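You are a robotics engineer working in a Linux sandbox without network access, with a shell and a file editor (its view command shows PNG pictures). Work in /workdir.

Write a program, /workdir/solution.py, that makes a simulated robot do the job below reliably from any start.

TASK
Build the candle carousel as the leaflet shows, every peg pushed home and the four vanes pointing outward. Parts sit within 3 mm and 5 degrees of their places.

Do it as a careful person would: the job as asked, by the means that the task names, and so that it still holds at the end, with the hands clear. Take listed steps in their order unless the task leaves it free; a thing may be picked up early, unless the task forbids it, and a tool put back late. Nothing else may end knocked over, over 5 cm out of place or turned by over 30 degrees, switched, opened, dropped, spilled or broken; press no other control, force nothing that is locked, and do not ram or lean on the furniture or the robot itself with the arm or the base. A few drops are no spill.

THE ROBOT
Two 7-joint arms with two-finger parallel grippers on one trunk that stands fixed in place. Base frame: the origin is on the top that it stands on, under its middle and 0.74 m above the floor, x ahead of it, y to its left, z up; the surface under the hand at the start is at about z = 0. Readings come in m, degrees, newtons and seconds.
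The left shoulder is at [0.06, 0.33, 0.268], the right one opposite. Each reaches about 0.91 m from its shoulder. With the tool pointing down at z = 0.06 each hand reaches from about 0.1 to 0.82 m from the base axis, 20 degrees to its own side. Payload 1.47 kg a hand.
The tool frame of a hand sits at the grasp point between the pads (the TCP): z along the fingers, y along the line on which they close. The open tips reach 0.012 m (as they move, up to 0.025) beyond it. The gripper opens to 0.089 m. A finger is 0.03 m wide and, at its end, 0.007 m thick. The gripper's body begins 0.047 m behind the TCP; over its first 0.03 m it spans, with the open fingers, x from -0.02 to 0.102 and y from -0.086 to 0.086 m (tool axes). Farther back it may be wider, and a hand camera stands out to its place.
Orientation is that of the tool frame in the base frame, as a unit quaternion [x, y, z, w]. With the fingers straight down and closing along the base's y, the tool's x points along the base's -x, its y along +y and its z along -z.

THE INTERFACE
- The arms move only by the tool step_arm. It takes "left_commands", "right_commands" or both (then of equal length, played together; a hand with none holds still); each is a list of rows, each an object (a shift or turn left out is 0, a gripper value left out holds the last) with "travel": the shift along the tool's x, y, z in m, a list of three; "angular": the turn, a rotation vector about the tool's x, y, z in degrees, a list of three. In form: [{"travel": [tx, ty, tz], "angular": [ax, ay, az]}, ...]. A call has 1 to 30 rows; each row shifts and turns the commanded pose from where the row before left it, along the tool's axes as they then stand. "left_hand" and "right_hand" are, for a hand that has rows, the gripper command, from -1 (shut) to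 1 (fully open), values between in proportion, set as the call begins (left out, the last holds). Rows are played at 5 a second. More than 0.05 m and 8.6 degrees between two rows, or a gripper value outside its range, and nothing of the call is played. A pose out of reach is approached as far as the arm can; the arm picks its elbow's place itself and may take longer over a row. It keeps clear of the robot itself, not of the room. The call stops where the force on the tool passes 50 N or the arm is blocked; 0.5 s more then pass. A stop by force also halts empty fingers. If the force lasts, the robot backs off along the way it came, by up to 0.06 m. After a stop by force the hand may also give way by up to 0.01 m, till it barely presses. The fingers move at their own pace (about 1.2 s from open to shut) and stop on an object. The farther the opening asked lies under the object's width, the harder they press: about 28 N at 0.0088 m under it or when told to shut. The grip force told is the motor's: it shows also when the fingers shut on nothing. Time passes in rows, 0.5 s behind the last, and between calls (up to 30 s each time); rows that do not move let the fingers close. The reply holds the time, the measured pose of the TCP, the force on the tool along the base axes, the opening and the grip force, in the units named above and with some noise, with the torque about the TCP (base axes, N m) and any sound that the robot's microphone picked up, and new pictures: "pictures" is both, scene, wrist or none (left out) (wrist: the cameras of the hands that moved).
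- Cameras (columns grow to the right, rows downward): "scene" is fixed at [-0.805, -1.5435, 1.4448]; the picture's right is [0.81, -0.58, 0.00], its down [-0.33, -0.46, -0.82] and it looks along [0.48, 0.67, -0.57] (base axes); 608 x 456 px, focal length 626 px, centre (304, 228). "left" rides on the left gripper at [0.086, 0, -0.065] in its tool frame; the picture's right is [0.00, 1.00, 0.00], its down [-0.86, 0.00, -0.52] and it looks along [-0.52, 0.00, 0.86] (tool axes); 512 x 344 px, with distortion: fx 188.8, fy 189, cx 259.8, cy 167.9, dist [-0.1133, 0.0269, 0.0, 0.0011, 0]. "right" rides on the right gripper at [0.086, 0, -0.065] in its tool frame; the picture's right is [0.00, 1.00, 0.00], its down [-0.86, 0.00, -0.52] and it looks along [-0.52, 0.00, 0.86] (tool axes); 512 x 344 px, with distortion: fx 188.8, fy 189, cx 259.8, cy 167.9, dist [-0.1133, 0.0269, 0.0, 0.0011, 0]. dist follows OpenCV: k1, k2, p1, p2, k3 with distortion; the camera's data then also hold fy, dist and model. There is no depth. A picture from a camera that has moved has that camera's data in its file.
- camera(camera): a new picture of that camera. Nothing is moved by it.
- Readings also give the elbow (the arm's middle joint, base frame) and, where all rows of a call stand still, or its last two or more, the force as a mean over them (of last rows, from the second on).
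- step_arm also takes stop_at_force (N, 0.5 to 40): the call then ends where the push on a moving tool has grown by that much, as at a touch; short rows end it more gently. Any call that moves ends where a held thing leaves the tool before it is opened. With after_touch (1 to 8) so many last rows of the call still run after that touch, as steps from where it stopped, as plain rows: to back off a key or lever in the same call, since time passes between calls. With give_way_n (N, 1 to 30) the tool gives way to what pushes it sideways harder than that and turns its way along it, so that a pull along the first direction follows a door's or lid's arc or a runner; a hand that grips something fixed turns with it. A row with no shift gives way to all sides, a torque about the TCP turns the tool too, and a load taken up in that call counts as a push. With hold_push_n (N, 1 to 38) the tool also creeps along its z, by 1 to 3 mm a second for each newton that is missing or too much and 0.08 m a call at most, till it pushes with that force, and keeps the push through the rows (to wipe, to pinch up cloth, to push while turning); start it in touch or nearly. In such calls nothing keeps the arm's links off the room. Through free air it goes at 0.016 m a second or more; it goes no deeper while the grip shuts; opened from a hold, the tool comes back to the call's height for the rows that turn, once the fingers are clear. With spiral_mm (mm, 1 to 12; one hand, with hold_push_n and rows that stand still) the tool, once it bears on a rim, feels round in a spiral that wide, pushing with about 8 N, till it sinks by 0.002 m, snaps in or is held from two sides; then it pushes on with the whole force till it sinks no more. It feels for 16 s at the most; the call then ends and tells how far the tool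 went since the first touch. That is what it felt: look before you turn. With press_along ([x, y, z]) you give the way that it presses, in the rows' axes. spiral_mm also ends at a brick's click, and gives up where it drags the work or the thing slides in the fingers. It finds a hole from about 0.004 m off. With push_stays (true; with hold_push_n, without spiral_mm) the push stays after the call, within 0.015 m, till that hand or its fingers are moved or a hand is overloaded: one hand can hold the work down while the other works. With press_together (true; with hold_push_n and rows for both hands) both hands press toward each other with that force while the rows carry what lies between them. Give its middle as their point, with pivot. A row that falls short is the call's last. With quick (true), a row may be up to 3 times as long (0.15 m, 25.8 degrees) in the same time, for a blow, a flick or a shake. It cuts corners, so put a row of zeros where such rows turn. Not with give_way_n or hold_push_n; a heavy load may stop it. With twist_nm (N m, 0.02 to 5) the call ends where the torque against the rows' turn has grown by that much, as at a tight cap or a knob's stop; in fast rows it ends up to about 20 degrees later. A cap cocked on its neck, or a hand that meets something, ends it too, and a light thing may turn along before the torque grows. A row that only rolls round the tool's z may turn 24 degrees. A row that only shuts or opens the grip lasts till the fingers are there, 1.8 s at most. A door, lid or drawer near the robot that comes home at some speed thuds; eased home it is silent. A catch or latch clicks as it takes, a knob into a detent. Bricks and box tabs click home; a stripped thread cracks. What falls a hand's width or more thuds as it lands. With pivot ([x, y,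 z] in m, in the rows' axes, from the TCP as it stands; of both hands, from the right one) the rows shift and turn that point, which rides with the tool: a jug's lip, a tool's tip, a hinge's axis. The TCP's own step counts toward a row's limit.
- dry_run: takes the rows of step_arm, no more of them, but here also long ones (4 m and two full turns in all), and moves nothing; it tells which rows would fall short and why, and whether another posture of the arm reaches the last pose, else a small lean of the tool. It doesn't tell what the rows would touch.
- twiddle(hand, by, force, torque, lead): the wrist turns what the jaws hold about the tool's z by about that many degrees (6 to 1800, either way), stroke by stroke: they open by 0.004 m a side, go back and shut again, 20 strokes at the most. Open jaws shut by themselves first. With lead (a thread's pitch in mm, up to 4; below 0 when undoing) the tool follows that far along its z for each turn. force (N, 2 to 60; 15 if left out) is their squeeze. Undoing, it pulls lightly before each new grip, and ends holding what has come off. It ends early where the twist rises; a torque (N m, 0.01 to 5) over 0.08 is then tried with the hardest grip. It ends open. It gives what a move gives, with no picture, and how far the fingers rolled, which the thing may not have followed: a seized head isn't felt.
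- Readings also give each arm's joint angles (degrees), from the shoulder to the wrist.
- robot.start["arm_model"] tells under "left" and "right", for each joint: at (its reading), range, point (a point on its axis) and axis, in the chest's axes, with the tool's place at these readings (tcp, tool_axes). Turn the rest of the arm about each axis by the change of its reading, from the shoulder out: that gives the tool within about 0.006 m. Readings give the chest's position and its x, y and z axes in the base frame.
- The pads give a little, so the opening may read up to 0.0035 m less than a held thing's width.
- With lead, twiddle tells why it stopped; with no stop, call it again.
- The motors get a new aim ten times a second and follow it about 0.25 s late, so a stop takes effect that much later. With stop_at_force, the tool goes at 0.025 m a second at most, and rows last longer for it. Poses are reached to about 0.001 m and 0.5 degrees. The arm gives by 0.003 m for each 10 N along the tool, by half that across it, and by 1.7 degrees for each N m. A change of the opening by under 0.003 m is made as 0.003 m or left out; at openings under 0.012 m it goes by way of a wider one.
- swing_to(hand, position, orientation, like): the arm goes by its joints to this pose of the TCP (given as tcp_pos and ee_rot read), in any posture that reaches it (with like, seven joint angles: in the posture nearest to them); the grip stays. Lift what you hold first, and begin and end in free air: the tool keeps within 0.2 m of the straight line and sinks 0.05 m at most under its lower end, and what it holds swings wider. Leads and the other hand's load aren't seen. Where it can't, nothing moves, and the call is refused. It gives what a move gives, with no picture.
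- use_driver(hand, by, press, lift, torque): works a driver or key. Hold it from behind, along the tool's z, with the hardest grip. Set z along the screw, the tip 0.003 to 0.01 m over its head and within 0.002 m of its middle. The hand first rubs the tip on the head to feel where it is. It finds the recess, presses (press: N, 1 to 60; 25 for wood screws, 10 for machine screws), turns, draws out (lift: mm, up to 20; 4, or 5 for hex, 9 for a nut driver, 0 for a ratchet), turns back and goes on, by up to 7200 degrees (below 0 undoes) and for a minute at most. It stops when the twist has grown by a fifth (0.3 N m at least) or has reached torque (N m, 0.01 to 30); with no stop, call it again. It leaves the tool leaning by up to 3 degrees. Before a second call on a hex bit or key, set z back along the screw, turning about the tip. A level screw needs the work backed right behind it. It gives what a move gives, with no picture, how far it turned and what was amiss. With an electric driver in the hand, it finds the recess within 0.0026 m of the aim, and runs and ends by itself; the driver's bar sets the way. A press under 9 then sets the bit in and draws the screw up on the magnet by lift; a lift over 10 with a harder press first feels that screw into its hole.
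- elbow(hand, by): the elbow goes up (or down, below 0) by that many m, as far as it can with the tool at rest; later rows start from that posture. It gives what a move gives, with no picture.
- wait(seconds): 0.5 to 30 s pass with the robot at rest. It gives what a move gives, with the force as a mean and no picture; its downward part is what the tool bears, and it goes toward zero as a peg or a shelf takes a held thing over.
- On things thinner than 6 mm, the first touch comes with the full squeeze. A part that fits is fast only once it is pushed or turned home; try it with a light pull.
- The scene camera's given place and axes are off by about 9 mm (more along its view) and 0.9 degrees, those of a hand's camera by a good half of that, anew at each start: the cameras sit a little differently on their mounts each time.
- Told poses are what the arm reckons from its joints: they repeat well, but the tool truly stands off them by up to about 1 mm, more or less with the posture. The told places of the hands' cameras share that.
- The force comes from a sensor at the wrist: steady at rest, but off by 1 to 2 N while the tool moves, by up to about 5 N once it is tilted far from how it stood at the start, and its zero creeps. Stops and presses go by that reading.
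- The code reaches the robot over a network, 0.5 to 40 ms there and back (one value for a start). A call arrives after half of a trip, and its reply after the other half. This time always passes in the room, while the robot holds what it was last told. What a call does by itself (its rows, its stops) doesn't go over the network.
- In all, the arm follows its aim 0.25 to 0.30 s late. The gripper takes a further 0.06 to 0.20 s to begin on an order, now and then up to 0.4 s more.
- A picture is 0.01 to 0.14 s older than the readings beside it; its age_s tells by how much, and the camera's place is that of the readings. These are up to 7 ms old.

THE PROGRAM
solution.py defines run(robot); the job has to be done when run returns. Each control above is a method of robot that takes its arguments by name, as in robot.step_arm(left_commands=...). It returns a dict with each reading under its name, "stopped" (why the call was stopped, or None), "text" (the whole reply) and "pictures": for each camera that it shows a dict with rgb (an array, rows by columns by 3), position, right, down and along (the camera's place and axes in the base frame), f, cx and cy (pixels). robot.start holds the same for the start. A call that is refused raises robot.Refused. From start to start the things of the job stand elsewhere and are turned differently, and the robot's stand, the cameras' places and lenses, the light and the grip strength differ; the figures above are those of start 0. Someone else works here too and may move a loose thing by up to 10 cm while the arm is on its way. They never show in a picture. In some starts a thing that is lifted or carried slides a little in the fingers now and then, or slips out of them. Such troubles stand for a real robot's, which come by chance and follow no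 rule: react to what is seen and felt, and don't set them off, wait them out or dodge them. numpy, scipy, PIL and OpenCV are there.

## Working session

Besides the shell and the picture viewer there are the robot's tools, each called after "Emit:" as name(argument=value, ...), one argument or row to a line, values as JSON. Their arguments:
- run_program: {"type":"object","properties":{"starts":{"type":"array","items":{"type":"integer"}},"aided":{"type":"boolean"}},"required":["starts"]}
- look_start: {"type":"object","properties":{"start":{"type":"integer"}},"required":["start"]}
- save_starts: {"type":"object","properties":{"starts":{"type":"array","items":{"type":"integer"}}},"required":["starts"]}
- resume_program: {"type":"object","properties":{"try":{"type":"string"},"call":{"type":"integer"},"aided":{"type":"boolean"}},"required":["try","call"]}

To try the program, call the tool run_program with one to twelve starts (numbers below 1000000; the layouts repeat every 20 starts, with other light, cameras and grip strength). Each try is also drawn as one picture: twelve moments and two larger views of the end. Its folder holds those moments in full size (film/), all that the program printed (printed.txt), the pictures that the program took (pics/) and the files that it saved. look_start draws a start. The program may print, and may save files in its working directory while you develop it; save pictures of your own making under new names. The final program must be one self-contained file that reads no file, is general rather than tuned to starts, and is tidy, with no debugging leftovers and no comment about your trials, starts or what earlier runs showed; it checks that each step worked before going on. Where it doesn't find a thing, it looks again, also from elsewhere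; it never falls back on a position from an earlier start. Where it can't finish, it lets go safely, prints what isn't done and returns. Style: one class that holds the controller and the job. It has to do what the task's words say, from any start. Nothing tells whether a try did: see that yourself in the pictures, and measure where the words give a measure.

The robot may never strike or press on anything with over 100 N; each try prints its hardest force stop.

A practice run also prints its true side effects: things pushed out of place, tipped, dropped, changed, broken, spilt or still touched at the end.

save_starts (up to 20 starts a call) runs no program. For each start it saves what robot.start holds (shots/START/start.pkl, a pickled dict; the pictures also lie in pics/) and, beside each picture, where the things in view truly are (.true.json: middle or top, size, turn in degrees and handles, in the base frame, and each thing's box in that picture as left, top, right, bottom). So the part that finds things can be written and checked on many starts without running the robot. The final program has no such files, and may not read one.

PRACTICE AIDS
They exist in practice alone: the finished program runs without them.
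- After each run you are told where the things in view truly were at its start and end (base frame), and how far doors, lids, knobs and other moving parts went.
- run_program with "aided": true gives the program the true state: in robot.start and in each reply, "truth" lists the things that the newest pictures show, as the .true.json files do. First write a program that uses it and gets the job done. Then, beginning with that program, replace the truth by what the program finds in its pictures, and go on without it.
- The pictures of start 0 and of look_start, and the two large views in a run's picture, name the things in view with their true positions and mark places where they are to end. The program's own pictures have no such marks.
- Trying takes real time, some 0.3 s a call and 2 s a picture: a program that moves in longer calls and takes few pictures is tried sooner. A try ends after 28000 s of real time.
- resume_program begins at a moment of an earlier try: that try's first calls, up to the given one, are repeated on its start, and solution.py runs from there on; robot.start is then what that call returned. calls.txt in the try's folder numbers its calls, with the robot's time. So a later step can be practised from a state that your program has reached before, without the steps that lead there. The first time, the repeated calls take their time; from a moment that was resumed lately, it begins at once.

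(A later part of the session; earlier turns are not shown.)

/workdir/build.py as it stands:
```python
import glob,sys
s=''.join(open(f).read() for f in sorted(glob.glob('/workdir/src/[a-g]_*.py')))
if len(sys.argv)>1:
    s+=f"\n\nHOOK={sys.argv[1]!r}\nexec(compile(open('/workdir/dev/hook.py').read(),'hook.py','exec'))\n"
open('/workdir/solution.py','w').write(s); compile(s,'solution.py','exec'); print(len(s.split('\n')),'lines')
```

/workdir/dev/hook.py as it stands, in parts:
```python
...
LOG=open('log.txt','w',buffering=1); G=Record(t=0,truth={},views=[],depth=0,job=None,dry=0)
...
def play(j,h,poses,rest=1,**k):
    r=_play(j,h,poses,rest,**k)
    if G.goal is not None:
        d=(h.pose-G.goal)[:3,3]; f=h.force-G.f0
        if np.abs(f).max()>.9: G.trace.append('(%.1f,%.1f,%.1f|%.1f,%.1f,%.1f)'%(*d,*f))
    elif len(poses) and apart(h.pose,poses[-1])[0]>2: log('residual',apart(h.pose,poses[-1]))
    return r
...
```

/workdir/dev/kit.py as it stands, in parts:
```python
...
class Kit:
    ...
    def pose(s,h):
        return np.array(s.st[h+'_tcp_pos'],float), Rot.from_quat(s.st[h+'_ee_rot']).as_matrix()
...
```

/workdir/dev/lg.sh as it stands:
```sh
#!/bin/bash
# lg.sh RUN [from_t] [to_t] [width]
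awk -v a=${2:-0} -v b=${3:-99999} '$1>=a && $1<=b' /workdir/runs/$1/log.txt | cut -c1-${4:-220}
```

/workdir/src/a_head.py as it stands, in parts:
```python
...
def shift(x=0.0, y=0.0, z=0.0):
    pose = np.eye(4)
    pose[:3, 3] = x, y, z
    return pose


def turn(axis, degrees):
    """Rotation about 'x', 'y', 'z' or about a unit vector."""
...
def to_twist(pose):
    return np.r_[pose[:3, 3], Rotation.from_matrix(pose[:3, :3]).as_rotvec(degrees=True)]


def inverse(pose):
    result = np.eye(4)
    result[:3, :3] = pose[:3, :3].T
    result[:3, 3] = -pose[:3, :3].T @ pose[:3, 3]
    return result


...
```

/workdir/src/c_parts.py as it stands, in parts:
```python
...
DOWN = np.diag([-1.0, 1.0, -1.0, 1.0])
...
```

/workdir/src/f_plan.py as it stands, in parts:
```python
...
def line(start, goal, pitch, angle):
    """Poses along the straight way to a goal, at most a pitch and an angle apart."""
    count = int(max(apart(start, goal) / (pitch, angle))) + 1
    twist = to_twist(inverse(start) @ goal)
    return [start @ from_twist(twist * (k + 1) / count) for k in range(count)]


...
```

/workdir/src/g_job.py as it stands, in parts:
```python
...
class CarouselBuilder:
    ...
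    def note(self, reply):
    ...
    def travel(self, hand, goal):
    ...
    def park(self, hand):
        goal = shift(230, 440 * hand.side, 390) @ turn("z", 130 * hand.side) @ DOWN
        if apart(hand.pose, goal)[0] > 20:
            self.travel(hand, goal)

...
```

View /workdir/start0/pics/000_scene.png

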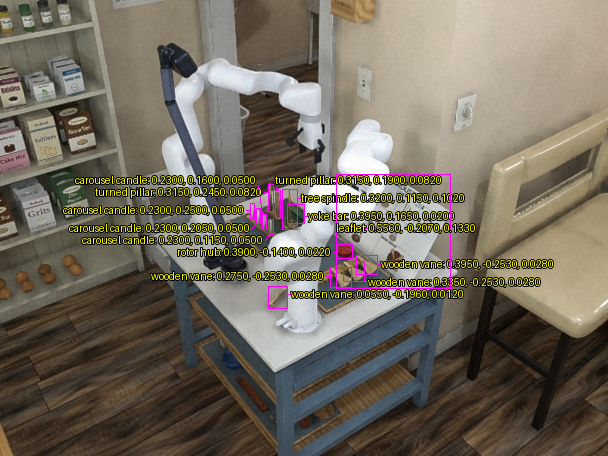

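```bash
cd /workdir && dev/lg.sh 016_start15 416 1500 420 | grep -v "dry " | grep -v " look " | cut -c1-420 | sed -e 's/ sc 0\.[0-9]* n [0-9]* c [-0-9.]*//g' | sed -n 1,200p | awk 'NR<=16 || NR>=33' | cut -c1-330
```

```text
 433.5  63.6    took w 14.0 F [0.5 0.6 0.1]
 437.0  63.6  == deliver left call 307
 437.8  63.9   load candle [281 299 111] yaw -0 tilt 2.1 err [ 1.0 -1.2  0.8] true -90/0.0 moved [ 0.9  0.4 -0.8 -0.3 -1.9  0.1]
 437.8  64.3   seat [269 -20 100] yaw -0 tilt 13 cost -0.6
 450.5  64.9    load candle [269 -21  94] yaw 120 tilt 0.2 err [-2.1 -0.7  1.2] true 30/2.0 moved [ 1.3 -0.0 -1.1  0.3 -0.5 -0.1]
 450.5  65.5    sight base [324  24  28] yaw -90 tilt 0.1 err [-1.1 -1.3 -0.1] true -90/0.0 ; spindle [323  24 118] yaw -120 tilt 0.5 err [-1.8 -0.8  0.3] true -119/0.0
 453.2  65.9    load candle [271 -20  94] yaw 120 tilt 1.0 err [-2.8 -0.8  1.6] true 30/2.0 moved [ 1.0 -0.0 -0.7  0.0 -0.8 -0.0]
 453.2  66.5    sight base [324  24  28] yaw -90 tilt 0.1 err [-1.0 -1.2 -0.0] true -90/0.0 ; spindle [323  24 118] yaw -120 tilt 0.5 err [-1.7 -0.7  0.4] true -119/0.0
 470.4  66.5    feed True (-0.3,-0.1,1.9|-1.5,-0.4,2.8) (-0.5,-0.5,1.8|-1.0,1.8,7.6) (-0.2,-0.3,1.9|-1.6,-0.3,2.7)
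 476.4  67.2    sight base [324  24  28] yaw -90 tilt 0.2 err [-0.9 -1.5  0.3] true -90/0.0 ; spindle [324  24 119] yaw -119 tilt 0.3 err [-1.4 -1.0  0.7] true -119/0.0
 476.4  67.3   seated candle [272 -20  67] yaw 120 tilt 0.4 err [-1.0 -1.1  0.5] true 30/0.0
 476.4  67.3  == pick candle call 334
 529.7  84.9    took w 14.0 F [0.5 0.3 0.0]
 533.2  84.9  == deliver left call 361
 534.0  85.2   load candle [281 254 110] yaw -0 tilt 2.6 err [ 1.6 -0.5  1.5] true -90/0.0 moved [ 1.2  0.4 -0.5 -0.6 -3.1  0.1]
 534.0  85.5   seat [270  67 101] yaw 0 tilt 12 cost -0.3
 715.2 123.7    took w 14.0 F [0.6 0.6 0.3]
 718.6 123.7  == deliver left call 485
 719.3 124.0   load candle [282 165 111] yaw 0 tilt 2.5 err [ 1.6 -0.2  1.7] true -90/0.0 moved [ 1.0  0.4 -0.4  0.4 -2.4 -0.1]
 719.3 124.3   seat [381 -20 102] yaw 180 tilt 13 cost 1.2
 726.7 125.0    load candle [379 -21  94] yaw -45 tilt 0.1 err [ 2.1 -1.6  2.5] true -135/3.0 moved [ 0.7  0.1 -0.9  0.0 -0.1 -0.0]
 726.7 125.8    sight base [326  23  29] yaw -90 tilt 0.2 err [ 1.1 -1.9  0.9] true -90/0.0 ; spindle [326  23 119] yaw -120 tilt 0.2 err [ 1.4 -1.9  1.3] true -119/0.0
 744.3 125.8    feed True (0.3,0.1,2.8|2.0,1.2,0.6) (0.5,-0.2,1.8|0.8,1.1,2.6) (0.7,-0.4,1.7|-0.4,2.2,6.7) (0.6,-0.4,1.8|0.3,1.1,2.9)
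 750.1 126.8    sight base [326  23  29] yaw -90 tilt 0.2 err [ 1.0 -2.1  1.3] true -90/0.0 ; spindle [326  23 120] yaw -120 tilt 0.3 err [ 1.4 -2.2  1.8] true -119/0.0
 750.1 127.0   seated candle [378 -21  67] yaw -45 tilt 0.2 err [-0.1 -2.0  1.4] true -135/0.0
 750.1 127.0  == pick hub call 509
 789.0 131.2    took w 57.3 F [-0.1 -0.9  1.0]
 792.5 131.3  == deliver right call 544
 793.2 131.9   load hub [ 327 -106   85] yaw 6 tilt 0.1 err [ 0.2 -1.3  2.9] true 96/0.0 moved [ 0.6  0.3 -0.1  0.0  0.3  0.3]
 793.2 132.0   seat [332  30 210] yaw -135 tilt 0 cost 0.5
 800.9 132.5    load hub [327  22 257] yaw 135 tilt 0.5 err [2.2 0.0 2.3] true -135/0.0 moved [-0.1  0.0  0.1 -0.1  0.0 -0.0]
 800.9 133.4    sight base [327  25  29] yaw -90 tilt 0.3 err [ 1.6 -0.3  0.8] true -90/0.0 ; spindle [327  25 119] yaw -120 tilt 0.2 err [ 1.7 -0.4  1.3] true -119/0.0
 816.4 133.4    feed True 
 834.6 133.5    feed True (0.7,0.0,0.5|-0.3,-0.4,3.6) (0.3,0.0,0.6|-0.3,-0.4,6.0) (0.7,1.0,0.6|-0.5,-0.7,9.8) (0.2,0.9,0.7|-0.2,-0.5,4.1)
 838.4 133.5    residual [2.7 0.0]
 840.3 134.3    sight base [327  25  29] yaw -90 tilt 0.3 err [ 1.5 -0.4  0.9] true -90/0.0 ; spindle [326  24 119] yaw -120 tilt 0.2 err [ 1.5 -0.5  1.4] true -119/0.0
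 840.3 134.7   seated hub [327  24 195] yaw 134 tilt 0.2 err [ 1.8 -0.7  1.6] true -135/0.0
 840.3 134.7  == pick vane call 581
 874.4 136.0    took w 12.1 F [-0.3 -0.7  0.3]
 877.9 136.0  == deliver right call 611
 878.6 136.3   load vane [ 326 -203   90] yaw -90 tilt 6.4 err [ 0.8 -0.1  2.5] true -90/6.0 moved [-0.1  0.0 -2.2  0.0  1.5  0.0]
 878.6 136.3   seat [307   5 229] yaw -136 tilt 2 cost 9.0
 884.9 136.7    load vane [283 -19 232] yaw -136 tilt 0.5 err [2.2 0.0 2.7] true -135/1.0 moved [ 0.0  0.1 -0.0 -0.2 -0.0  0.3]
 884.9 137.7    sight base [327  24  29] yaw -90 tilt 0.2 err [ 1.8 -0.6  1.1] true -90/0.0 ; spindle [327  25 120] yaw -119 tilt 0.1 err [ 1.9 -0.5  1.6] true -119/0.0 ; hub [327  24 195] yaw 135 tilt 0.4 err [ 2.0 -0.6  1.9] true -135/0.0
 902.4 137.7    feed True (0.5,0.3,0.1|-0.2,-0.1,3.6) (0.7,1.0,0.2|-0.6,-0.4,7.1) (0.4,0.9,0.3|-0.4,-0.1,3.9)
 908.2 138.7    sight base [327  25  30] yaw -90 tilt 0.6 err [ 1.6 -0.3  1.8] true -90/0.0 ; spindle [327  24 120] yaw -119 tilt 0.4 err [2.0 0.4 2.3] true -119/0.0 ; hub [327  23 195] yaw 135 tilt 0.7 err [ 1.8 -0.6  2.5] true -135/1.0
 908.2 138.9   seated vane [283 -20 204] yaw -135 tilt 4.1 err [ 0.9 -1.2  2.2] true -135/3.0
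 908.2 138.9  == pick vane call 635
 913.8 138.9   residual [2.1 0.2]
 941.5 139.9    took w 12.1 F [-2.5 -1.2  0.1]
 945.0 139.9  == deliver right call 664
 945.8 140.2   load vane [ 386 -203   90] yaw -90 tilt 5.9 err [ 1.4 -0.4  3.1] true -90/5.0 moved [ 0.7  0.0 -2.5  0.1  1.0 -0.0]
 945.8 140.3   seat [347   2 230] yaw -45 tilt 1 cost 10.2
 952.0 140.7    load vane [370 -21 232] yaw -45 tilt 0.6 err [ 0.0 -0.2  2.8] true -45/1.0 moved [ 0.3 -0.1 -0.5  0.0  0.1  0.1]
 952.0 141.7    sight base [326  25  29] yaw -90 tilt 0.4 err [ 1.2 -0.3  1.2] true -90/0.0 ; spindle [326  25 120] yaw -120 tilt 0.2 err [1.1 0.5 1.7] true -119/0.0 ; hub [326  24 195] yaw 135 tilt 0.8 err [ 0.8 -0.2  1.9] true -135/1.0
 996.8 141.8    feed True (0.5,1.2,13.9|0.3,-0.6,3.6) (0.9,1.2,13.8|0.3,-1.0,6.5) (0.1,0.7,14.0|0.0,-0.2,1.0) (0.9,-0.4,13.9|0.3,-0.5,2.7) (1.3,0.1,13.8|0.4,-0.7,5.4) (1.2,1.1,14.0|0.2,-0.7,2.8) (1.5,1.0,13.9|0.4,-0.9,6.2) (0.3,1.0,0.1|0.2,-0.4,2.8) (1.2,1.6,-0.0|0.2,-0.8,6.5) (0.8,1.1,-0.0|0.3,-0.6,3.9)
1002.8 143.0    sight base [326  25  30] yaw -90 tilt 0.6 err [ 0.9 -0.1  1.7] true -90/0.0 ; spindle [326  25 120] yaw -120 tilt 0.3 err [0.2 0.8 2.2] true -119/1.0 ; hub [327  24 195] yaw 134 tilt 0.6 err [ 0.6 -0.2  2.3] true -135/1.0
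1002.8 143.1   seated vane [370 -20 204] yaw -45 tilt 4.1 err [ 1.3 -0.2  2.2] true -45/3.0
1002.8 143.1  == pick vane call 712
1036.8 143.9    took w 12.1 F [ 0.4 -0.7  0.3]
1040.4 143.9  == deliver right call 737
1041.1 144.2   load vane [ 446 -203   89] yaw -90 tilt 6.5 err [ 1.1 -0.3  2.5] true -90/6.0 moved [ 0.1 -0.0 -2.8  0.2  1.7 -0.0]
1041.1 144.2   seat [307  44 230] yaw 134 tilt 2 cost 12.5
1049.6 144.6    load vane [285  68 234] yaw 134 tilt 0.9 err [ 1.8 -1.5  3.7] true 134/2.0 moved [-0.0 -0.0 -0.1  0.1  0.1  0.1]
1049.6 145.7    sight base [326  24  29] yaw -90 tilt 0.4 err [ 1.2 -1.2  1.1] true -90/0.0 ; spindle [326  23 120] yaw -119 tilt 0.5 err [ 0.4 -0.8  1.6] true -119/1.0 ; hub [327  23 195] yaw 135 tilt 1.1 err [ 1.1 -1.5  2.0] true -135/1.0
1119.2 145.9    feed True (-0.0,0.3,14.3|-0.2,-0.3,2.1) (-0.0,0.3,14.2|-0.3,-0.4,2.3) (0.5,-0.8,14.3|-0.3,0.0,3.1) (0.2,-0.2,14.2|-0.4,0.3,5.9) (0.8,0.5,14.2|-0.7,0.4,7.7) (-0.0,-0.5,14.2|-0.1,-0.3,3.0) (0.9,1.0,14.2|-0.3,-0.1,3.2) (0.7,1.2,14.1|-0.1,-0.1,3.0) (-0.0,0.6,14.0|0.0,-0.5,2.4) (0.3,1.0,13.9|-0.6,0.2,5.5) (-1.8,-0.0,1
1123.1 145.9    residual [2.5 0.0]
1125.7 147.0    sight base [326  24  29] yaw -91 tilt 0.2 err [ 1.3 -1.2  1.2] true -90/0.0 ; spindle [326  23 120] yaw -119 tilt 0.5 err [ 1.2 -0.9  1.6] true -119/0.0 ; hub [326  23 195] yaw 136 tilt 0.7 err [ 1.4 -1.3  1.8] true -135/1.0
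1125.7 147.1   seated vane [283  67 205] yaw 134 tilt 2.8 err [ 0.9 -0.3  1.9] true 135/3.0
1125.7 147.1  == pick vane call 807
1160.5 148.5    took w 12.1 F [ 0.5 -0.6  0.4]
1164.0 148.5  == deliver right call 836
1164.8 148.7   load vane [ 217 -228   78] yaw 170 tilt 33.9 err [ 1.7 -1.7  2.4] true 171/33.0 moved [ 0.6  0.3 -0.5  0.1  0.6  0.4]
1164.8 148.9   seat [346  42 234] yaw 46 tilt 31 cost 33.7
1177.3 149.3    load vane [370  67 233] yaw 46 tilt 1.0 err [-0.6 -2.1  2.9] true 47/2.0 moved [ 0.4  0.0 -0.6 -0.1 -0.1 -0.1]
1177.3 150.2    sight base [325  23  29] yaw -90 tilt 0.2 err [ 0.3 -2.1  1.5] true -90/0.0 ; spindle [325  23 120] yaw -123 tilt 0.2 err [ 0.1 -1.4  2.0] true -119/0.0 ; hub [325  22 195] yaw 134 tilt 0.9 err [-0.4 -2.0  1.7] true -135/1.0
1180.3 150.5    load vane [369  66 232] yaw 45 tilt 0.8 err [-0.9 -1.5  2.6] true 45/1.0 moved [-0.2  0.1  0.1 -0.0 -0.0 -0.1]
1180.3 151.4    sight base [325  23  29] yaw -90 tilt 0.2 err [ 0.1 -1.7  1.4] true -90/0.0 ; spindle [325  23 120] yaw -120 tilt 0.4 err [-0.2 -1.2  1.9] true -119/0.0 ; hub [324  23 194] yaw 134 tilt 0.9 err [-0.5 -1.4  1.5] true -135/1.0
1241.5 151.6    feed False (0.3,0.5,13.8|0.1,0.3,1.0) (0.5,0.9,13.7|0.2,0.4,3.4) (0.7,0.9,13.6|0.5,0.6,5.9) (-0.2,0.1,13.9|0.2,0.3,1.3) (0.4,0.1,13.9|0.2,0.5,2.7) (0.7,0.6,13.7|0.4,0.5,5.2) (0.6,0.8,13.8|0.2,0.7,2.9) (0.5,2.0,13.7|0.4,0.8,4.7) (-0.2,1.4,13.9|0.3,0.7,3.5) (-0.1,0.3,13.8|0.0,0.7,1.9) (0.1,0.3,13.6|0.3,0.6,5.2) (-0
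1244.6 151.9    load vane [369  65 232] yaw 44 tilt 1.2 err [-0.9 -1.6  2.8] true 44/2.0 moved [-0.1  0.0  0.0  0.2  0.1 -0.1]
1244.6 152.7    sight base [324  22  30] yaw -91 tilt 0.5 err [-1.0 -2.6  1.8] true -90/0.0 ; spindle [324  22 120] yaw -121 tilt 0.2 err [-0.8 -1.8  2.3] true -119/0.0 ; hub [324  22 195] yaw 132 tilt 0.4 err [-0.7 -2.0  1.8] true -137/1.0
1247.5 153.0    load vane [370  64 232] yaw 42 tilt 0.4 err [-0.9 -1.4  3.1] true 43/1.0 moved [ 0.1  0.0  0.0 -0.1 -0.3 -0.0]
1247.5 153.9    sight base [324  23  30] yaw -91 tilt 0.5 err [-0.9 -2.0  1.9] true -90/0.0 ; spindle [324  23 120] yaw -121 tilt 0.3 err [-1.0 -1.4  2.4] true -119/0.0 ; hub [324  22 195] yaw 133 tilt 0.4 err [-0.7 -1.7  1.8] true -137/1.0
1325.8 154.1    feed True (0.6,-0.2,14.1|0.3,0.5,2.8) (0.5,0.6,13.6|0.4,0.6,5.3) (2.9,0.3,13.7|0.1,0.3,2.8) (2.6,0.4,13.7|0.3,0.2,4.8) (1.6,2.0,13.7|0.2,0.0,3.5) (0.7,1.5,13.7|0.1,0.1,2.7) (1.2,2.2,13.7|0.3,0.0,5.3) (-0.1,1.8,13.7|0.3,0.2,2.7) (0.6,2.4,13.6|0.4,0.2,4.4) (-1.7,1.0,13.7|0.0,0.2,1.3) (-1.5,1.4,13.6|0.3,0.4,3.4) (-1
1329.6 154.1    residual [2.9 0.0]
1332.1 154.9    sight base [323  23  30] yaw -93 tilt 0.8 err [-1.5 -2.3  2.4] true -90/0.0 ; spindle [324  22 121] yaw -123 tilt 0.3 err [-1.1 -1.5  2.9] true -120/0.0 ; hub [325  23 196] yaw 125 tilt 0.3 err [-1.1 -1.9  2.5] true -139/0.0
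1332.1 155.0   seated vane [372  63 205] yaw 43 tilt 3.9 err [ 1.0 -1.7  3.0] true 41/3.0
1334.2 155.1  survey
1388.4 168.0  mounts [ 0.2 -1.8 -0.9  0.2 -0.2 -0.0] [-0.3  2.2 -3.6  0.0 -0.1  0.2]
1388.4 168.0     board [341  24  14] yaw -0 tilt 0.0 err [ 1.1 -0.6 -0.0] true -90/0.0 
1388.4 168.0     base [326  24  28] yaw -91 tilt 0.3 err [ 1.2 -1.3  0.3] true -90/0.0 
1388.4 168.0     spindle [326  24 119] yaw -120 tilt 0.3 err [1.2 0.0 1.1] true -120/0.0 HOME
1388.4 168.0     pillar [326  74  99] yaw 134 tilt 0.1 err [ 1.1 -0.3  0.8] true 44/0.0 HOME
1388.4 168.0     pillar [326 -26  99] yaw -76 tilt 0.3 err [ 1.1 -0.4  0.8] true -165/0.0 HOME
1388.4 168.0     yoke [326  23 162] yaw -90 tilt 0.9 err [ 1.2 -0.8  1.1] true -90/0.0 HOME
1388.4 168.0     candle [274 -20  66] yaw 119 tilt 0.4 err [ 0.9 -0.9  0.5] true 30/0.0 HOME
1388.4 168.0     candle [274  67  66] yaw 119 tilt 0.3 err [ 1.0 -0.5  0.4] true 30/0.0 HOME
1388.4 168.0     candle [379  67  67] yaw -61 tilt 0.2 err [ 0.7 -1.1  0.5] true -150/0.0 HOME
1388.4 168.0     candle [378 -20  67] yaw -46 tilt 0.2 err [ 1.3 -1.4  0.9] true -135/0.0 HOME
1388.4 168.0     hub [326  24 194] yaw 127 tilt 0.6 err [ 0.2 -1.2  0.8] true -139/0.0 HOME
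1388.4 168.0     vane [281 -16 206] yaw -139 tilt 2.4 err [1.3 0.0 2.5] true -139/2.0 HOME
1388.4 168.0     vane [367 -21 205] yaw -48 tilt 3.3 err [ 0.6 -0.3  2.2] true -49/3.0 HOME
1388.4 168.0     vane [286  69 206] yaw 132 tilt 2.8 err [ 1.1 -1.2  2.8] true 131/2.0 HOME
1388.4 168.0     vane [372  64 205] yaw 41 tilt 2.9 err [ 0.6 -1.4  3.3] true 41/3.0 HOME
1408.5 168.1  end calls 1004 views 72
```

```bash
cd /workdir && cat > dev/x3.py <<'EOF'
h=j.hands[1]
j.park(j.hands[0])
j.travel(h,shift(320,0,230)@turn('z',40)@DOWN)
def show(tag,goal):
    d=to_twist(shift(*-goal[:3,3])@h.pose@inverse(goal)@shift(*goal[:3,3]))
    print(tag,'%.2f %.2f %.2f | %.2f %.2f %.2f'%tuple(d),h.force,file=LOG)
g=h.pose.copy()
for k in range(4): j.play(h,[],rest=1); show('still',g)
for size in (.2,.5,1,2):
  for ax in (X,Y,Z):
    for s in (1,-1):
        g=shift(*s*size*ax)@h.pose; j.play(h,[g],rest=2); show('step %s %.1f'%(ax,s*size),g)
# closed-loop descent
for rest in (1,2,4):
    g0=h.pose.copy()
    for k in range(8):
        g=shift(z=-(k+1))@g0; j.play(h,[g],rest=rest); show('desc rest %d'%rest,g)
# one slow call
for k in range(2):
    g0=h.pose.copy(); g=shift(z=10)@g0; j.play(h,line(g0,g,1,5),rest=2); show('slow up',g)
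    g0=h.pose.copy(); g=shift(z=-10)@g0; j.play(h,line(g0,g,1,5),rest=2); show('slow down',g)
for k in range(3):
    g0=h.pose.copy(); g=shift(z=-2)@g0; j.play(h,line(g0,g,.5,5),rest=2); show('slow 2',g)
print(G.rep['text'],file=LOG)
raise SystemExit
EOF
python3 build.py "exec=x3.py"
```

```text
1516 lines
```

Emit:
run_program(
  starts=[7],
  aided=true,
)

```text
start 7: the program ran to its end; ended at 88 s after 63 calls; force stops 0; side effects: none; picture: runs/018_start7/film.png
truly, at the start (base frame, m): carousel base middle [0.276, 0.013, 0.028], turned -35.0 degrees; tree spindle middle [0.345, 0.183, 0.102], turned -97.0 degrees; turned pillar middle [0.365, 0.24, 0.082], turned -90.0 degrees; turned pillar middle [0.365, 0.295, 0.082], turned -90.0 degrees; yoke bar middle [0.431, 0.244, 0.02], turned 78.0 degrees; rotor hub middle [0.44, -0.09, 0.022], turned -90.0 degrees; wooden vane middle [0.202, -0.21, 0.015], turned -63.0 degrees; wooden vane middle [0.325, -0.203, 0.028], turned -90.0 degrees; wooden vane middle [0.385, -0.203, 0.028], turned -90.0 degrees; wooden vane middle [0.445, -0.203, 0.028], turned -90.0 degrees; carousel candle middle [0.28, 0.165, 0.05], turned -90.0 degrees; carousel candle middle [0.28, 0.21, 0.05], turned -90.0 degrees; carousel candle middle [0.28, 0.255, 0.05], turned -90.0 degrees; carousel candle middle [0.28, 0.3, 0.05], turned -90.0 degrees; leaflet middle [0.6, -0.175, 0.133], turned -90.0 degrees; parts board middle [0.34, 0.025, 0.014], turned -90.0 degrees
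truly, at the end (base frame, m): carousel base middle [0.276, 0.013, 0.028], turned -35.0 degrees; tree spindle middle [0.345, 0.183, 0.102], turned -97.0 degrees; turned pillar middle [0.365, 0.24, 0.082], turned -90.0 degrees; turned pillar middle [0.365, 0.295, 0.082], turned -90.0 degrees; yoke bar middle [0.431, 0.244, 0.02], turned 78.0 degrees; rotor hub middle [0.44, -0.09, 0.022], turned -90.0 degrees; wooden vane middle [0.202, -0.21, 0.015], turned -63.0 degrees; wooden vane middle [0.325, -0.203, 0.028], turned -90.0 degrees; wooden vane middle [0.385, -0.203, 0.028], turned -90.0 degrees; wooden vane middle [0.445, -0.203, 0.028], turned -90.0 degrees; carousel candle middle [0.28, 0.165, 0.05], turned -90.0 degrees; carousel candle middle [0.28, 0.21, 0.05], turned -90.0 degrees; carousel candle middle [0.28, 0.255, 0.05], turned -90.0 degrees; carousel candle middle [0.28, 0.3, 0.05], turned -90.0 degrees; parts board middle [0.34, 0.025, 0.014], turned -90.0 degrees; leaflet middle [0.6, -0.175, 0.133], turned -90.0 degrees
```

```bash
cd /workdir && cat runs/018_start7/log.txt | cut -c1-200; sed -n 10,22p runs/018_start7/calls.txt | cut -c1-200
```

```text
still -0.00 -0.00 0.30 | 0.00 0.00 0.00 [0.1 0.1 0.0]
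still -0.00 -0.00 0.20 | 0.00 0.00 0.00 [0.0 0.2 0.0]
still -0.00 -0.00 0.20 | 0.00 0.00 0.00 [-0.1  0.2  0.1]
still -0.00 -0.00 0.20 | 0.00 0.00 0.00 [-0.1  0.3  0.0]
step [1.0 0.0 0.0] 0.2 -0.20 0.00 0.00 | 0.00 0.00 0.00 [-0.2  0.2  0.2]
step [1.0 0.0 0.0] -0.2 0.20 -0.00 0.00 | 0.00 0.00 0.00 [-0.2  0.3  0.0]
step [0.0 1.0 0.0] 0.2 0.00 -0.20 0.00 | 0.00 0.00 0.00 [0.0 0.2 0.1]
step [0.0 1.0 0.0] -0.2 0.00 0.20 0.00 | 0.00 0.00 0.00 [0.0 0.3 0.2]
step [0.0 0.0 1.0] 0.2 0.00 -0.00 -0.20 | 0.00 0.00 0.00 [-0.1  0.1  0.1]
step [0.0 0.0 1.0] -0.2 -0.00 -0.00 0.20 | 0.00 0.00 0.00 [0.0 0.2 0.3]
step [1.0 0.0 0.0] 0.5 -0.50 -0.00 0.00 | 0.00 0.00 0.00 [0.0 0.2 0.0]
step [1.0 0.0 0.0] -0.5 0.50 0.00 0.00 | 0.00 0.00 0.00 [-0.2  0.2  0.2]
step [0.0 1.0 0.0] 0.5 0.00 -0.50 0.00 | 0.00 0.00 0.00 [ 0.0  0.3 -0.1]
step [0.0 1.0 0.0] -0.5 0.00 0.50 0.00 | 0.00 0.00 0.00 [-0.1  0.1 -0.1]
step [0.0 0.0 1.0] 0.5 -0.10 0.10 0.50 | 0.00 0.00 0.00 [0.0 0.1 0.0]
step [0.0 0.0 1.0] -0.5 -0.00 -0.10 -0.60 | 0.00 0.00 0.00 [-0.1  0.2 -0.1]
step [1.0 0.0 0.0] 1.0 0.70 0.10 0.20 | 0.00 0.00 0.00 [0.0 0.2 0.0]
step [1.0 0.0 0.0] -1.0 -0.60 -0.10 -0.10 | 0.00 0.00 0.00 [-0.2  0.4  0.0]
step [0.0 1.0 0.0] 1.0 -0.00 -0.90 0.00 | 0.00 0.00 0.00 [-0.1  0.2 -0.1]
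step [0.0 1.0 0.0] -1.0 -0.00 1.00 0.00 | 0.00 0.00 0.00 [-0.1  0.1 -0.1]
step [0.0 0.0 1.0] 1.0 0.00 0.00 -0.10 | 0.00 0.00 0.00 [-0.1  0.0 -0.2]
step [0.0 0.0 1.0] -1.0 -0.10 -0.00 -0.10 | 0.00 0.00 0.00 [0.1 0.0 0.0]
step [1.0 0.0 0.0] 2.0 -0.00 -0.10 0.20 | 0.00 0.00 0.00 [-0.2 -0.3 -0.2]
step [1.0 0.0 0.0] -2.0 0.50 0.20 -0.20 | 0.00 0.00 0.00 [-0.3 -0.1  0.0]
step [0.0 1.0 0.0] 2.0 -0.20 -0.80 0.10 | 0.00 0.00 0.00 [-0.1 -0.1  0.3]
step [0.0 1.0 0.0] -2.0 0.20 0.80 -0.20 | 0.00 0.00 0.00 [-0.1 -0.2  0.2]
step [0.0 0.0 1.0] 2.0 -0.40 -0.10 0.10 | 0.00 0.00 0.00 [ 0.0 -0.2 -0.3]
step [0.0 0.0 1.0] -2.0 0.20 0.10 0.90 | 0.00 0.00 0.00 [ 0.0 -0.2  0.1]
desc rest 1 0.00 0.00 -0.20 | 0.00 0.00 0.00 [-0.4  0.0 -0.2]
desc rest 1 -0.10 0.10 -0.20 | 0.00 0.00 0.00 [-0.3  0.1  0.2]
desc rest 1 -0.10 -0.20 -0.30 | 0.00 0.00 0.00 [-0.2  0.1  0.4]
desc rest 1 -0.10 -0.30 -0.40 | 0.00 0.00 0.00 [ 0.0 -0.1  0.1]
desc rest 1 -0.10 -0.20 0.70 | 0.00 0.00 0.00 [-0.1 -0.2  0.1]
desc rest 1 -0.10 -0.10 -0.40 | 0.00 0.00 0.00 [-0.2  0.0  0.1]
desc rest 1 -0.10 -0.10 0.80 | 0.00 0.00 0.00 [-0.2  0.0  0.3]
desc rest 1 0.30 0.20 -0.50 | 0.00 0.00 0.00 [-0.2  0.0  0.0]
desc rest 2 -0.10 0.10 -0.10 | 0.00 0.00 0.00 [-0.6  0.0 -0.1]
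desc rest 2 -0.20 0.10 -0.20 | 0.00 0.00 0.00 [-0.3 -0.1  0.2]
desc rest 2 -0.20 0.10 0.90 | 0.00 0.00 0.00 [-0.1 -0.1 -0.1]
desc rest 2 0.70 -0.50 -0.30 | 0.00 0.00 0.00 [-0.4  0.0  0.5]
desc rest 2 -0.10 0.20 -0.10 | 0.00 0.00 0.00 [-0.3  0.0  0.3]
desc rest 2 0.10 0.20 -0.40 | 0.00 0.00 0.00 [-0.4 -0.2  0.4]
desc rest 2 0.20 0.30 0.70 | 0.00 0.00 0.00 [0.0 0.0 0.3]
desc rest 2 -0.60 -0.10 -0.40 | 0.00 0.00 0.00 [-0.3  0.2  0.3]
desc rest 4 -0.20 0.00 0.00 | 0.00 0.00 0.00 [-0.2  0.1  0.0]
desc rest 4 0.60 0.50 -0.10 | 0.00 0.00 0.00 [-0.1  0.0  0.4]
desc rest 4 -0.00 -0.20 0.00 | 0.00 0.00 0.00 [-0.1  0.2  0.1]
desc rest 4 -0.30 -0.10 -0.30 | 0.00 0.00 0.00 [-0.1 -0.1  0.1]
desc rest 4 -0.30 -0.10 0.70 | 0.00 0.00 0.00 [ 0.1 -0.1  0.2]
desc rest 4 0.60 -0.60 -0.30 | 0.00 0.00 0.00 [-0.1  0.1  0.2]
desc rest 4 0.00 0.30 -0.30 | 0.00 0.00 0.00 [-0.1 -0.1  0.1]
desc rest 4 -0.00 0.30 0.70 | 0.00 0.00 0.00 [ 0.0 -0.2  0.1]
slow up -0.20 -0.10 -0.70 | 0.00 0.00 0.00 [-0.2  0.3 -0.1]
slow down -0.10 0.30 0.90 | 0.00 0.00 0.00 [0.0 0.1 0.2]
slow up -0.40 -0.40 -1.10 | 0.00 0.00 0.00 [-0.5  0.1  0.3]
slow down 0.40 0.30 0.50 | 0.00 0.00 0.00 [-0.3 -0.1 -0.1]
slow 2 -0.20 0.00 0.00 | 0.00 0.00 0.00 [-0.3 -0.1 -0.1]
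slow 2 0.60 -0.90 -0.10 | 0.00 0.00 0.00 [-0.4  0.0  0.1]
slow 2 -0.20 0.10 0.00 | 0.00 0.00 0.00 [-0.2 -0.4  0.0]
t: 88.2
left_tcp_pos: [0.2301, 0.4396, 0.3902]
left_ee_rot: [0.907, -0.422, 0.001, 0.002]
left_ft_force: [0.0, 0.1, 0.2]
left_mean force: [-0.04, -0.08, 0.28]
left_moment: [-0.02, -0.01, 0.0]
left_gripper_width: 0.0888
left_gripper_force: 0.0
left_joint angles: [8.6, -56.3, -18.3, 128.6, -15.5, 105.7, -56.0]
left_elbow: [-0.1511, 0.3791, 0.4721]
right_tcp_pos: [0.3207, -0.0005, 0.1999]
right_ee_rot: [-0.342, 0.94, 0.001, -0.001]
right_ft_force: [-0.2, -0.4, 0.0]
right_mean force: [-0.16, -0.35, 0.25]
right_moment: [0.07, -0.04, 0.0]
right_gripper_width: 0.0888
right_gripper_force: 0.1
right_joint angles: [68.4, -7.7, -16.3, 129.9, -2.4, 57.6, -166.5]
right_elbow: [0.078, -0.3259, 0.565]
right joints allow a turn about the tool's z of: [340.0, -10.0]
chest position: [-0.0, -0.0001, 0.268]
chest axes: [[1.0, 0.0, 0.0], [0.0, 1.0, 0.0], [0.0, 0.0, 1.0]]
  88.2   0.8  end calls 63 views 0
10 14.4 s step_arm
11 15.6 s step_arm
12 16.8 s step_arm
13 17.9 s step_arm
14 19.1 s step_arm
15 20.3 s step_arm
16 21.5 s step_arm
17 22.6 s step_arm
18 23.8 s step_arm
19 25.0 s step_arm
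20 26.2 s step_arm
21 27.4 s step_arm
22 28.5 s step_arm
```

```bash
cd /workdir && cat > dev/x3.py <<'EOF'
h=j.hands[1]
j.park(j.hands[0])
j.travel(h,shift(320,0,230)@DOWN)
def step(t,n=1,rest=1,ang=(0,0,0),**k):
    r=spy.step_arm(right_commands=[{'travel':[v/1000 for v in t],'angular':list(ang)}]*n+[{'travel':[0,0,0]}]*rest,**k); j.note(r)
    return '(%.1f %.1f %.1f)'%tuple(h.told[:3,3])
for t in ((.25,0,0),(-.25,0,0),(0,.25,0),(0,-.25,0),(0,0,.25),(0,0,-.25)):
    print(t,*[step(t) for k in range(12)],file=LOG)
for t in ((1,0,0),(-1,0,0),(0,1,0),(0,-1,0),(0,0,1),(0,0,-1)):
    print(t,*[step(t) for k in range(7)],file=LOG)
for k in range(8):
    print(step((0,0,0),ang=(0,0,.1)),G.rep['right_ee_rot'],G.rep['right_joint angles'],file=LOG)
raise SystemExit
EOF
python3 build.py "exec=x3.py"
```

```text
1516 lines
```

Emit:
run_program(
  starts=[7],
  aided=true,
)

```text
start 7: the program ran to its end; ended at 128 s after 126 calls; force stops 0; side effects: none; picture: runs/019_start7/film.png
truly, at the start (base frame, m): carousel base middle [0.276, 0.013, 0.028], turned -35.0 degrees; tree spindle middle [0.345, 0.183, 0.102], turned -97.0 degrees; turned pillar middle [0.365, 0.24, 0.082], turned -90.0 degrees; turned pillar middle [0.365, 0.295, 0.082], turned -90.0 degrees; yoke bar middle [0.431, 0.244, 0.02], turned 78.0 degrees; rotor hub middle [0.44, -0.09, 0.022], turned -90.0 degrees; wooden vane middle [0.202, -0.21, 0.015], turned -63.0 degrees; wooden vane middle [0.325, -0.203, 0.028], turned -90.0 degrees; wooden vane middle [0.385, -0.203, 0.028], turned -90.0 degrees; wooden vane middle [0.445, -0.203, 0.028], turned -90.0 degrees; carousel candle middle [0.28, 0.165, 0.05], turned -90.0 degrees; carousel candle middle [0.28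, 0.21, 0.05], turned -90.0 degrees; carousel candle middle [0.28, 0.255, 0.05], turned -90.0 degrees; carousel candle middle [0.28, 0.3, 0.05], turned -90.0 degrees; leaflet middle [0.6, -0.175, 0.133], turned -90.0 degrees; parts board middle [0.34, 0.025, 0.014], turned -90.0 degrees
truly, at the end (base frame, m): carousel base middle [0.276, 0.013, 0.028], turned -35.0 degrees; tree spindle middle [0.345, 0.183, 0.102], turned -97.0 degrees; turned pillar middle [0.365, 0.24, 0.082], turned -90.0 degrees; turned pillar middle [0.365, 0.295, 0.082], turned -90.0 degrees; yoke bar middle [0.431, 0.244, 0.02], turned 78.0 degrees; rotor hub middle [0.44, -0.09, 0.022], turned -90.0 degrees; wooden vane middle [0.202, -0.21, 0.015], turned -63.0 degrees; wooden vane middle [0.325, -0.203, 0.028], turned -90.0 degrees; wooden vane middle [0.385, -0.203, 0.028], turned -90.0 degrees; wooden vane middle [0.445, -0.203, 0.028], turned -90.0 degrees; carousel candle middle [0.28, 0.165, 0.05], turned -90.0 degrees; carousel candle middle [0.28, 0.21, 0.05], turned -90.0 degrees; carousel candle middle [0.28, 0.255, 0.05], turned -90.0 degrees; carousel candle middle [0.28, 0.3, 0.05], turned -90.0 degrees; parts board middle [0.34, 0.025, 0.014], turned -90.0 degrees; leaflet middle [0.6, -0.175, 0.133], turned -90.0 degrees
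```

```bash
cd /workdir && cat runs/019_start7/log.txt | cut -c1-300
```

```text
(0.25, 0, 0) (320.2 -0.4 230.1) (320.2 -0.4 230.1) (320.2 -0.4 230.1) (320.2 -0.4 230.1) (319.4 -0.9 230.1) (319.4 -0.8 230.1) (318.8 -0.2 230.1) (318.9 -0.3 230.1) (318.9 -0.3 230.1) (318.9 -0.3 230.1) (318.9 -0.3 230.1) (318.0 -0.7 229.9)
(-0.25, 0, 0) (318.1 -0.7 229.8) (318.1 -0.7 229.8) (318.6 -0.3 229.9) (318.5 -0.4 229.9) (318.5 -0.3 229.9) (318.5 -0.4 229.9) (318.5 -0.4 229.9) (319.4 -1.2 229.9) (320.1 -0.4 229.9) (320.0 -0.5 229.9) (320.0 -0.5 229.8) (320.0 -0.5 229.9)
(0, 0.25, 0) (320.0 -0.5 229.8) (320.0 -0.5 229.9) (320.0 -0.5 229.9) (320.0 -0.5 229.9) (320.9 0.2 229.9) (320.3 1.1 229.8) (320.3 1.1 229.8) (320.3 1.1 229.8) (320.3 1.1 229.8) (320.3 1.1 229.8) (320.3 1.1 229.8) (320.2 2.8 229.9)
(0, -0.25, 0) (320.2 2.7 230.0) (320.2 1.1 229.9) (320.2 1.2 229.9) (320.2 1.2 229.9) (320.2 1.2 229.9) (320.2 1.2 229.9) (320.2 1.2 229.9) (321.1 0.3 229.8) (321.1 0.3 229.8) (320.1 -0.3 229.6) (320.2 -0.3 229.6) (320.2 -0.3 229.6)
(0, 0, 0.25) (320.2 -0.3 229.6) (320.2 -0.3 229.6) (320.2 -0.3 229.6) (320.2 -0.3 229.6) (320.2 -0.3 229.6) (320.0 -0.3 228.7) (320.0 -0.3 228.8) (320.0 -0.3 228.8) (320.0 -0.3 228.8) (320.0 -0.3 228.8) (320.0 -0.2 227.6) (320.0 -0.2 227.8)
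(0, 0, -0.25) (320.0 -0.2 227.8) (320.0 -0.2 227.7) (320.1 -0.2 228.8) (320.1 -0.2 228.7) (320.1 -0.2 228.7) (320.1 -0.2 228.7) (320.1 -0.2 228.7) (320.0 -0.2 229.7) (320.0 -0.2 229.6) (320.0 -0.2 229.6) (320.0 -0.2 229.6) (320.0 -0.2 229.6)
(1, 0, 0) (319.3 -1.1 230.7) (318.6 -0.2 230.5) (317.6 -1.1 230.3) (316.5 -0.7 230.3) (314.8 -0.7 230.1) (314.9 -0.7 230.2) (313.4 -0.5 230.4)
(-1, 0, 0) (313.4 -0.5 230.4) (315.0 -0.7 230.3) (316.5 -0.7 230.1) (317.5 -0.1 230.1) (317.9 -0.8 230.1) (319.4 -0.9 230.1) (320.1 -0.0 230.1)
(0, 1, 0) (320.8 0.4 230.2) (320.2 1.2 230.2) (320.5 2.6 229.9) (320.5 4.1 230.0) (320.6 4.1 230.0) (320.5 5.4 229.9) (320.0 6.4 229.8)
(0, -1, 0) (320.7 5.4 229.9) (320.6 4.1 230.0) (320.5 4.2 230.0) (320.5 2.6 229.8) (320.3 1.1 229.9) (321.2 0.4 229.7) (320.2 -0.4 229.8)
(0, 0, 1) (320.2 -0.4 229.8) (320.1 -0.2 228.5) (320.3 -0.4 227.4) (320.3 -0.3 226.4) (320.0 -0.4 225.4) (320.1 -0.4 224.1) (320.1 -0.5 223.1)
(0, 0, -1) (320.1 -0.5 224.3) (320.0 -0.5 225.1) (319.9 -0.3 226.2) (320.1 -0.4 227.2) (320.4 -0.1 228.1) (320.1 -0.3 229.3) (320.4 -0.2 230.1)
(320.3 -0.2 230.0) [0.001, 1.0, 0.0, 0.0] [62.8, -9.5, -10.5, 126.7, -1.9, 62.7, -126.7]
(320.3 -0.2 230.0) [0.001, 1.0, 0.0, 0.0] [62.8, -9.5, -10.5, 126.7, -1.9, 62.7, -126.7]
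(320.3 -0.2 230.0) [0.001, 1.0, 0.0, 0.0] [62.8, -9.5, -10.5, 126.7, -1.9, 62.7, -126.7]
(320.4 -0.2 230.0) [0.005, 1.0, 0.0, 0.0] [62.7, -9.5, -10.5, 126.7, -1.9, 62.7, -126.2]
(320.4 -0.2 230.0) [0.005, 1.0, 0.0, 0.0] [62.7, -9.5, -10.5, 126.7, -1.9, 62.7, -126.2]
(320.4 -0.2 230.0) [0.005, 1.0, 0.0, 0.0] [62.7, -9.5, -10.5, 126.7, -1.9, 62.7, -126.2]
(320.4 -0.2 230.0) [0.005, 1.0, 0.0, 0.0] [62.7, -9.5, -10.5, 126.7, -1.9, 62.7, -126.2]
(320.4 -0.2 230.0) [0.005, 1.0, 0.0, 0.0] [62.7, -9.5, -10.5, 126.7, -1.9, 62.7, -126.2]
 127.6   0.8  end calls 126 views 0
```

```bash
cd /workdir && dev/lg.sh 016_start3 370 1100 520 | grep -v "dry " | grep -v " look " | grep -v " sight " | sed -e 's/ sc 0\.[0-9]* n [0-9]* c [-0-9.]*//g' | grep -v "     " | head -60 | cut -c1-420
```

```text
 390.0  48.0    feed True (0.6,-0.9,30.5|0.1,0.1,2.8) (1.1,-1.8,30.6|0.0,0.1,5.9) (1.0,-1.3,30.6|0.2,0.2,3.3) (1.6,-0.4,0.8|-0.2,0.1,3.8) (2.2,-0.5,0.9|-0.7,0.4,7.5) (1.7,-0.5,0.8|-0.4,0.2,3.9)
 395.5  48.8   seated yoke [275 -26 162] yaw -90 tilt 1.1 err [-1.0 -0.1  0.7] true -90/0.0
 395.5  48.8  == pick candle call 305
 456.4  77.3    took w 13.9 F [ 0.6 -0.3  0.1]
 459.9  77.3  == deliver left call 331
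 460.6  77.6   load candle [230 250 112] yaw -0 tilt 2.9 err [0.4 1.4 1.5] true -90/1.0 moved [ 1.8  0.2 -0.8  0.6 -2.8 -0.2]
 460.6  78.1   seat [221 -70 100] yaw -0 tilt 12 cost -0.4
 473.1  78.8    load candle [220 -69  94] yaw 120 tilt 1.0 err [-3.0  0.1  2.0] true 30/3.0 moved [ 0.9 -0.0 -0.8 -0.2 -0.6  0.0]
 516.2  79.4    feed True (-0.3,-0.6,13.4|0.9,0.4,1.1) (-0.0,-0.5,11.5|1.1,0.0,0.1) (0.2,-0.3,8.9|1.5,-0.6,0.8) (0.2,-0.6,3.6|-0.1,0.3,2.7) (0.1,-0.8,3.3|-0.8,2.3,7.3) (0.8,0.2,5.9|-1.9,0.5,-0.5) (0.9,-0.3,5.8|-2.1,1.5,0.6) (0.8,-0.6,3.9|-2.4,-0.7,1.5) (0.8,-1.0,3.7|-2.8,2.4,5.1) (0.8,-1.0,3.5|-3.2,2.6,8.4) (1.1,-0.1,3.5|-1.5,-0.8,-1.9) (1.3,0.2,6.7|3.0,0.2,1.6) (0.5,0.3,6.6|3.8,-0.3,1.6) (-0.1,0.9,5.4|2.7,-1.2,1.4) 
 520.1  79.4    residual [2.6 0.0]
 522.5  80.2   seated candle [222 -68  67] yaw 120 tilt 0.1 err [-1.0 -0.4  0.8] true 30/0.0
 522.5  80.2  == pick candle call 380
 584.9 107.8    took w 13.9 F [ 1.0 -0.6  0.2]
 588.1 107.8  == deliver left call 409
 588.8 108.1   load candle [231 206 111] yaw -0 tilt 3.0 err [0.6 0.5 1.3] true -90/0.0 moved [ 1.7  0.2 -1.2 -0.7 -3.3  0.2]
 588.8 108.4   seat [221  19 101] yaw -0 tilt 12 cost -0.3
 601.0 109.0    load candle [220  19  95] yaw 119 tilt 1.3 err [-3.5  0.1  2.7] true 29/3.0 moved [ 1.4 -0.0 -1.1  0.3 -0.9 -0.1]
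 603.7 110.0    load candle [222  19  94] yaw 119 tilt 1.0 err [-4.6  0.1  2.9] true 29/4.0 moved [ 0.9 -0.0 -0.7  0.0 -0.8 -0.0]
 669.9 110.8    feed False (-0.1,-0.5,15.4|-1.0,1.9,4.0) (0.9,-0.4,17.2|-0.4,0.6,3.0) (0.8,-0.6,17.0|-1.3,2.1,7.5) (0.4,0.0,15.4|-1.4,1.3,3.6) (-0.9,0.5,5.9|-0.3,0.4,2.2) (-1.0,0.4,5.8|-1.0,1.8,5.2) (-1.0,0.2,5.6|-3.3,2.8,9.4) (-0.9,0.4,8.3|0.9,1.2,0.3) (-1.1,0.3,8.3|2.2,2.2,0.6) (-0.9,-0.3,8.0|1.2,3.0,1.4) (-1.1,-0.3,7.2|0.0,0.4,1.3) (-1.2,0.0,6.8|-0.9,4.2,7.8) (-1.2,-1.0,9.2|-0.1,1.8,0.5) (-1.3,-0.8,9.2|-2.0,0.4,0.
 673.2 111.3    load candle [223  19  93] yaw 119 tilt 0.9 err [-4.2  0.0  3.1] true 30/5.0 moved [ 0.7 -0.0 -0.4  0.1 -0.1 -0.0]
 778.8 112.3    feed False (-0.1,-0.4,15.4|-1.0,1.7,4.6) (2.2,-0.3,17.7|0.7,0.4,3.5) (1.7,0.2,17.1|-1.1,1.2,3.8) (0.4,1.3,16.1|-0.6,-1.4,2.3) (0.4,0.9,13.3|-1.6,-2.2,1.5) (0.3,1.1,11.7|-1.6,-2.2,1.6) (0.1,1.0,9.4|-0.7,-1.1,0.4) (0.1,0.9,8.0|-0.4,-0.8,1.4) (0.0,0.7,7.7|-0.9,0.9,4.7) (0.0,0.7,7.5|-3.3,1.9,9.2) (0.4,1.9,7.6|-0.9,-0.1,-1.8) (0.0,1.3,10.7|1.4,0.7,-0.5) (0.4,1.3,10.9|2.1,0.1,0.0) (-0.2,1.1,10.5|3.2,0.4,1.1
 782.1 112.8    load candle [222  19  94] yaw 120 tilt 0.6 err [-4.6 -0.4  4.0] true 31/5.0 moved [ 0.5 -0.1 -0.2  0.0 -0.0 -0.0]
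 784.9 113.9    load candle [225  18  94] yaw 119 tilt 0.6 err [-5.0 -0.6  3.8] true 30/6.0 moved [ 0.3  0.0 -0.2  0.0 -0.2 -0.0]
 928.6 115.0    feed False (-0.5,-0.5,16.0|-1.5,0.9,3.3) (2.1,0.3,18.5|-1.0,-0.4,0.2) (2.8,-0.4,18.5|0.1,2.9,5.2) (2.8,0.3,18.4|-0.3,0.6,3.0) (1.8,1.1,18.3|-0.8,0.7,2.7) (1.4,0.5,17.8|-1.8,1.6,6.0) (0.7,1.2,16.9|-0.6,-1.0,2.2) (0.7,0.8,16.2|-2.4,-1.2,5.7) (-0.3,2.9,17.5|0.0,-1.0,2.2) (-0.4,1.8,16.3|-0.7,-1.7,3.9) (-1.3,1.9,15.6|0.4,-1.5,3.0) (-0.8,1.3,14.8|1.4,0.0,1.5) (-0.6,1.5,11.8|1.0,0.2,-0.3) (-0.7,1.4,9.0|-0.5,
 931.0 115.0   !! seat RuntimeError('the candle does not go into its seat')
 934.8 115.0  survey
 960.4 121.9  mounts [-3.8 -6.3  8.2  0.2  0.2  0.2] [-2.6  1.3  0.4 -0.1  0.0 -0.1]
 960.4 121.9  == deliver left call 726
 974.6 122.2   load candle [234 432 359] yaw -111 tilt 11.9 err [ 2.4 -2.9  4.0] true 163/19.0 moved [ 0.1 -0.0 -0.1  0.1  2.1 -0.0]
 974.6 122.6   seat [231  17  98] yaw -1 tilt 12 cost 1.3
 982.9 123.1    load candle [226  16  93] yaw 119 tilt 0.5 err [-5.9  0.0  3.3] true 31/6.0 moved [ 0.1 -0.0  0.0  0.1 -0.2 -0.0]
1043.4 123.9    feed False (-0.2,0.2,9.4|-0.6,0.1,2.2) (-0.3,-0.1,9.2|-1.4,2.4,7.3) (0.5,0.6,11.3|-2.7,0.4,-1.2) (1.1,-0.5,12.2|-2.7,1.7,-0.1) (1.2,0.0,12.1|-0.2,1.9,-0.3) (1.0,0.0,9.8|-0.6,1.8,4.4) (0.8,0.1,12.7|1.9,-1.0,-0.3) (0.7,0.2,12.7|2.3,-1.3,0.0) (0.3,0.5,12.6|1.6,-2.2,0.8) (0.8,0.6,12.4|1.6,-2.6,0.6) (0.5,0.6,11.0|2.0,-1.4,1.4) (0.5,0.8,10.3|1.6,-2.6,3.3) (0.3,0.6,9.3|0.8,-0.8,7.1) (0.1,2.2,9.3|0.8,-1.2,-1.
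1046.5 124.3    load candle [227  19  93] yaw 119 tilt 0.6 err [-6.3 -0.4  3.5] true 31/8.0 moved [ 0.3  0.0 -0.2 -0.3  0.5  0.1]
```

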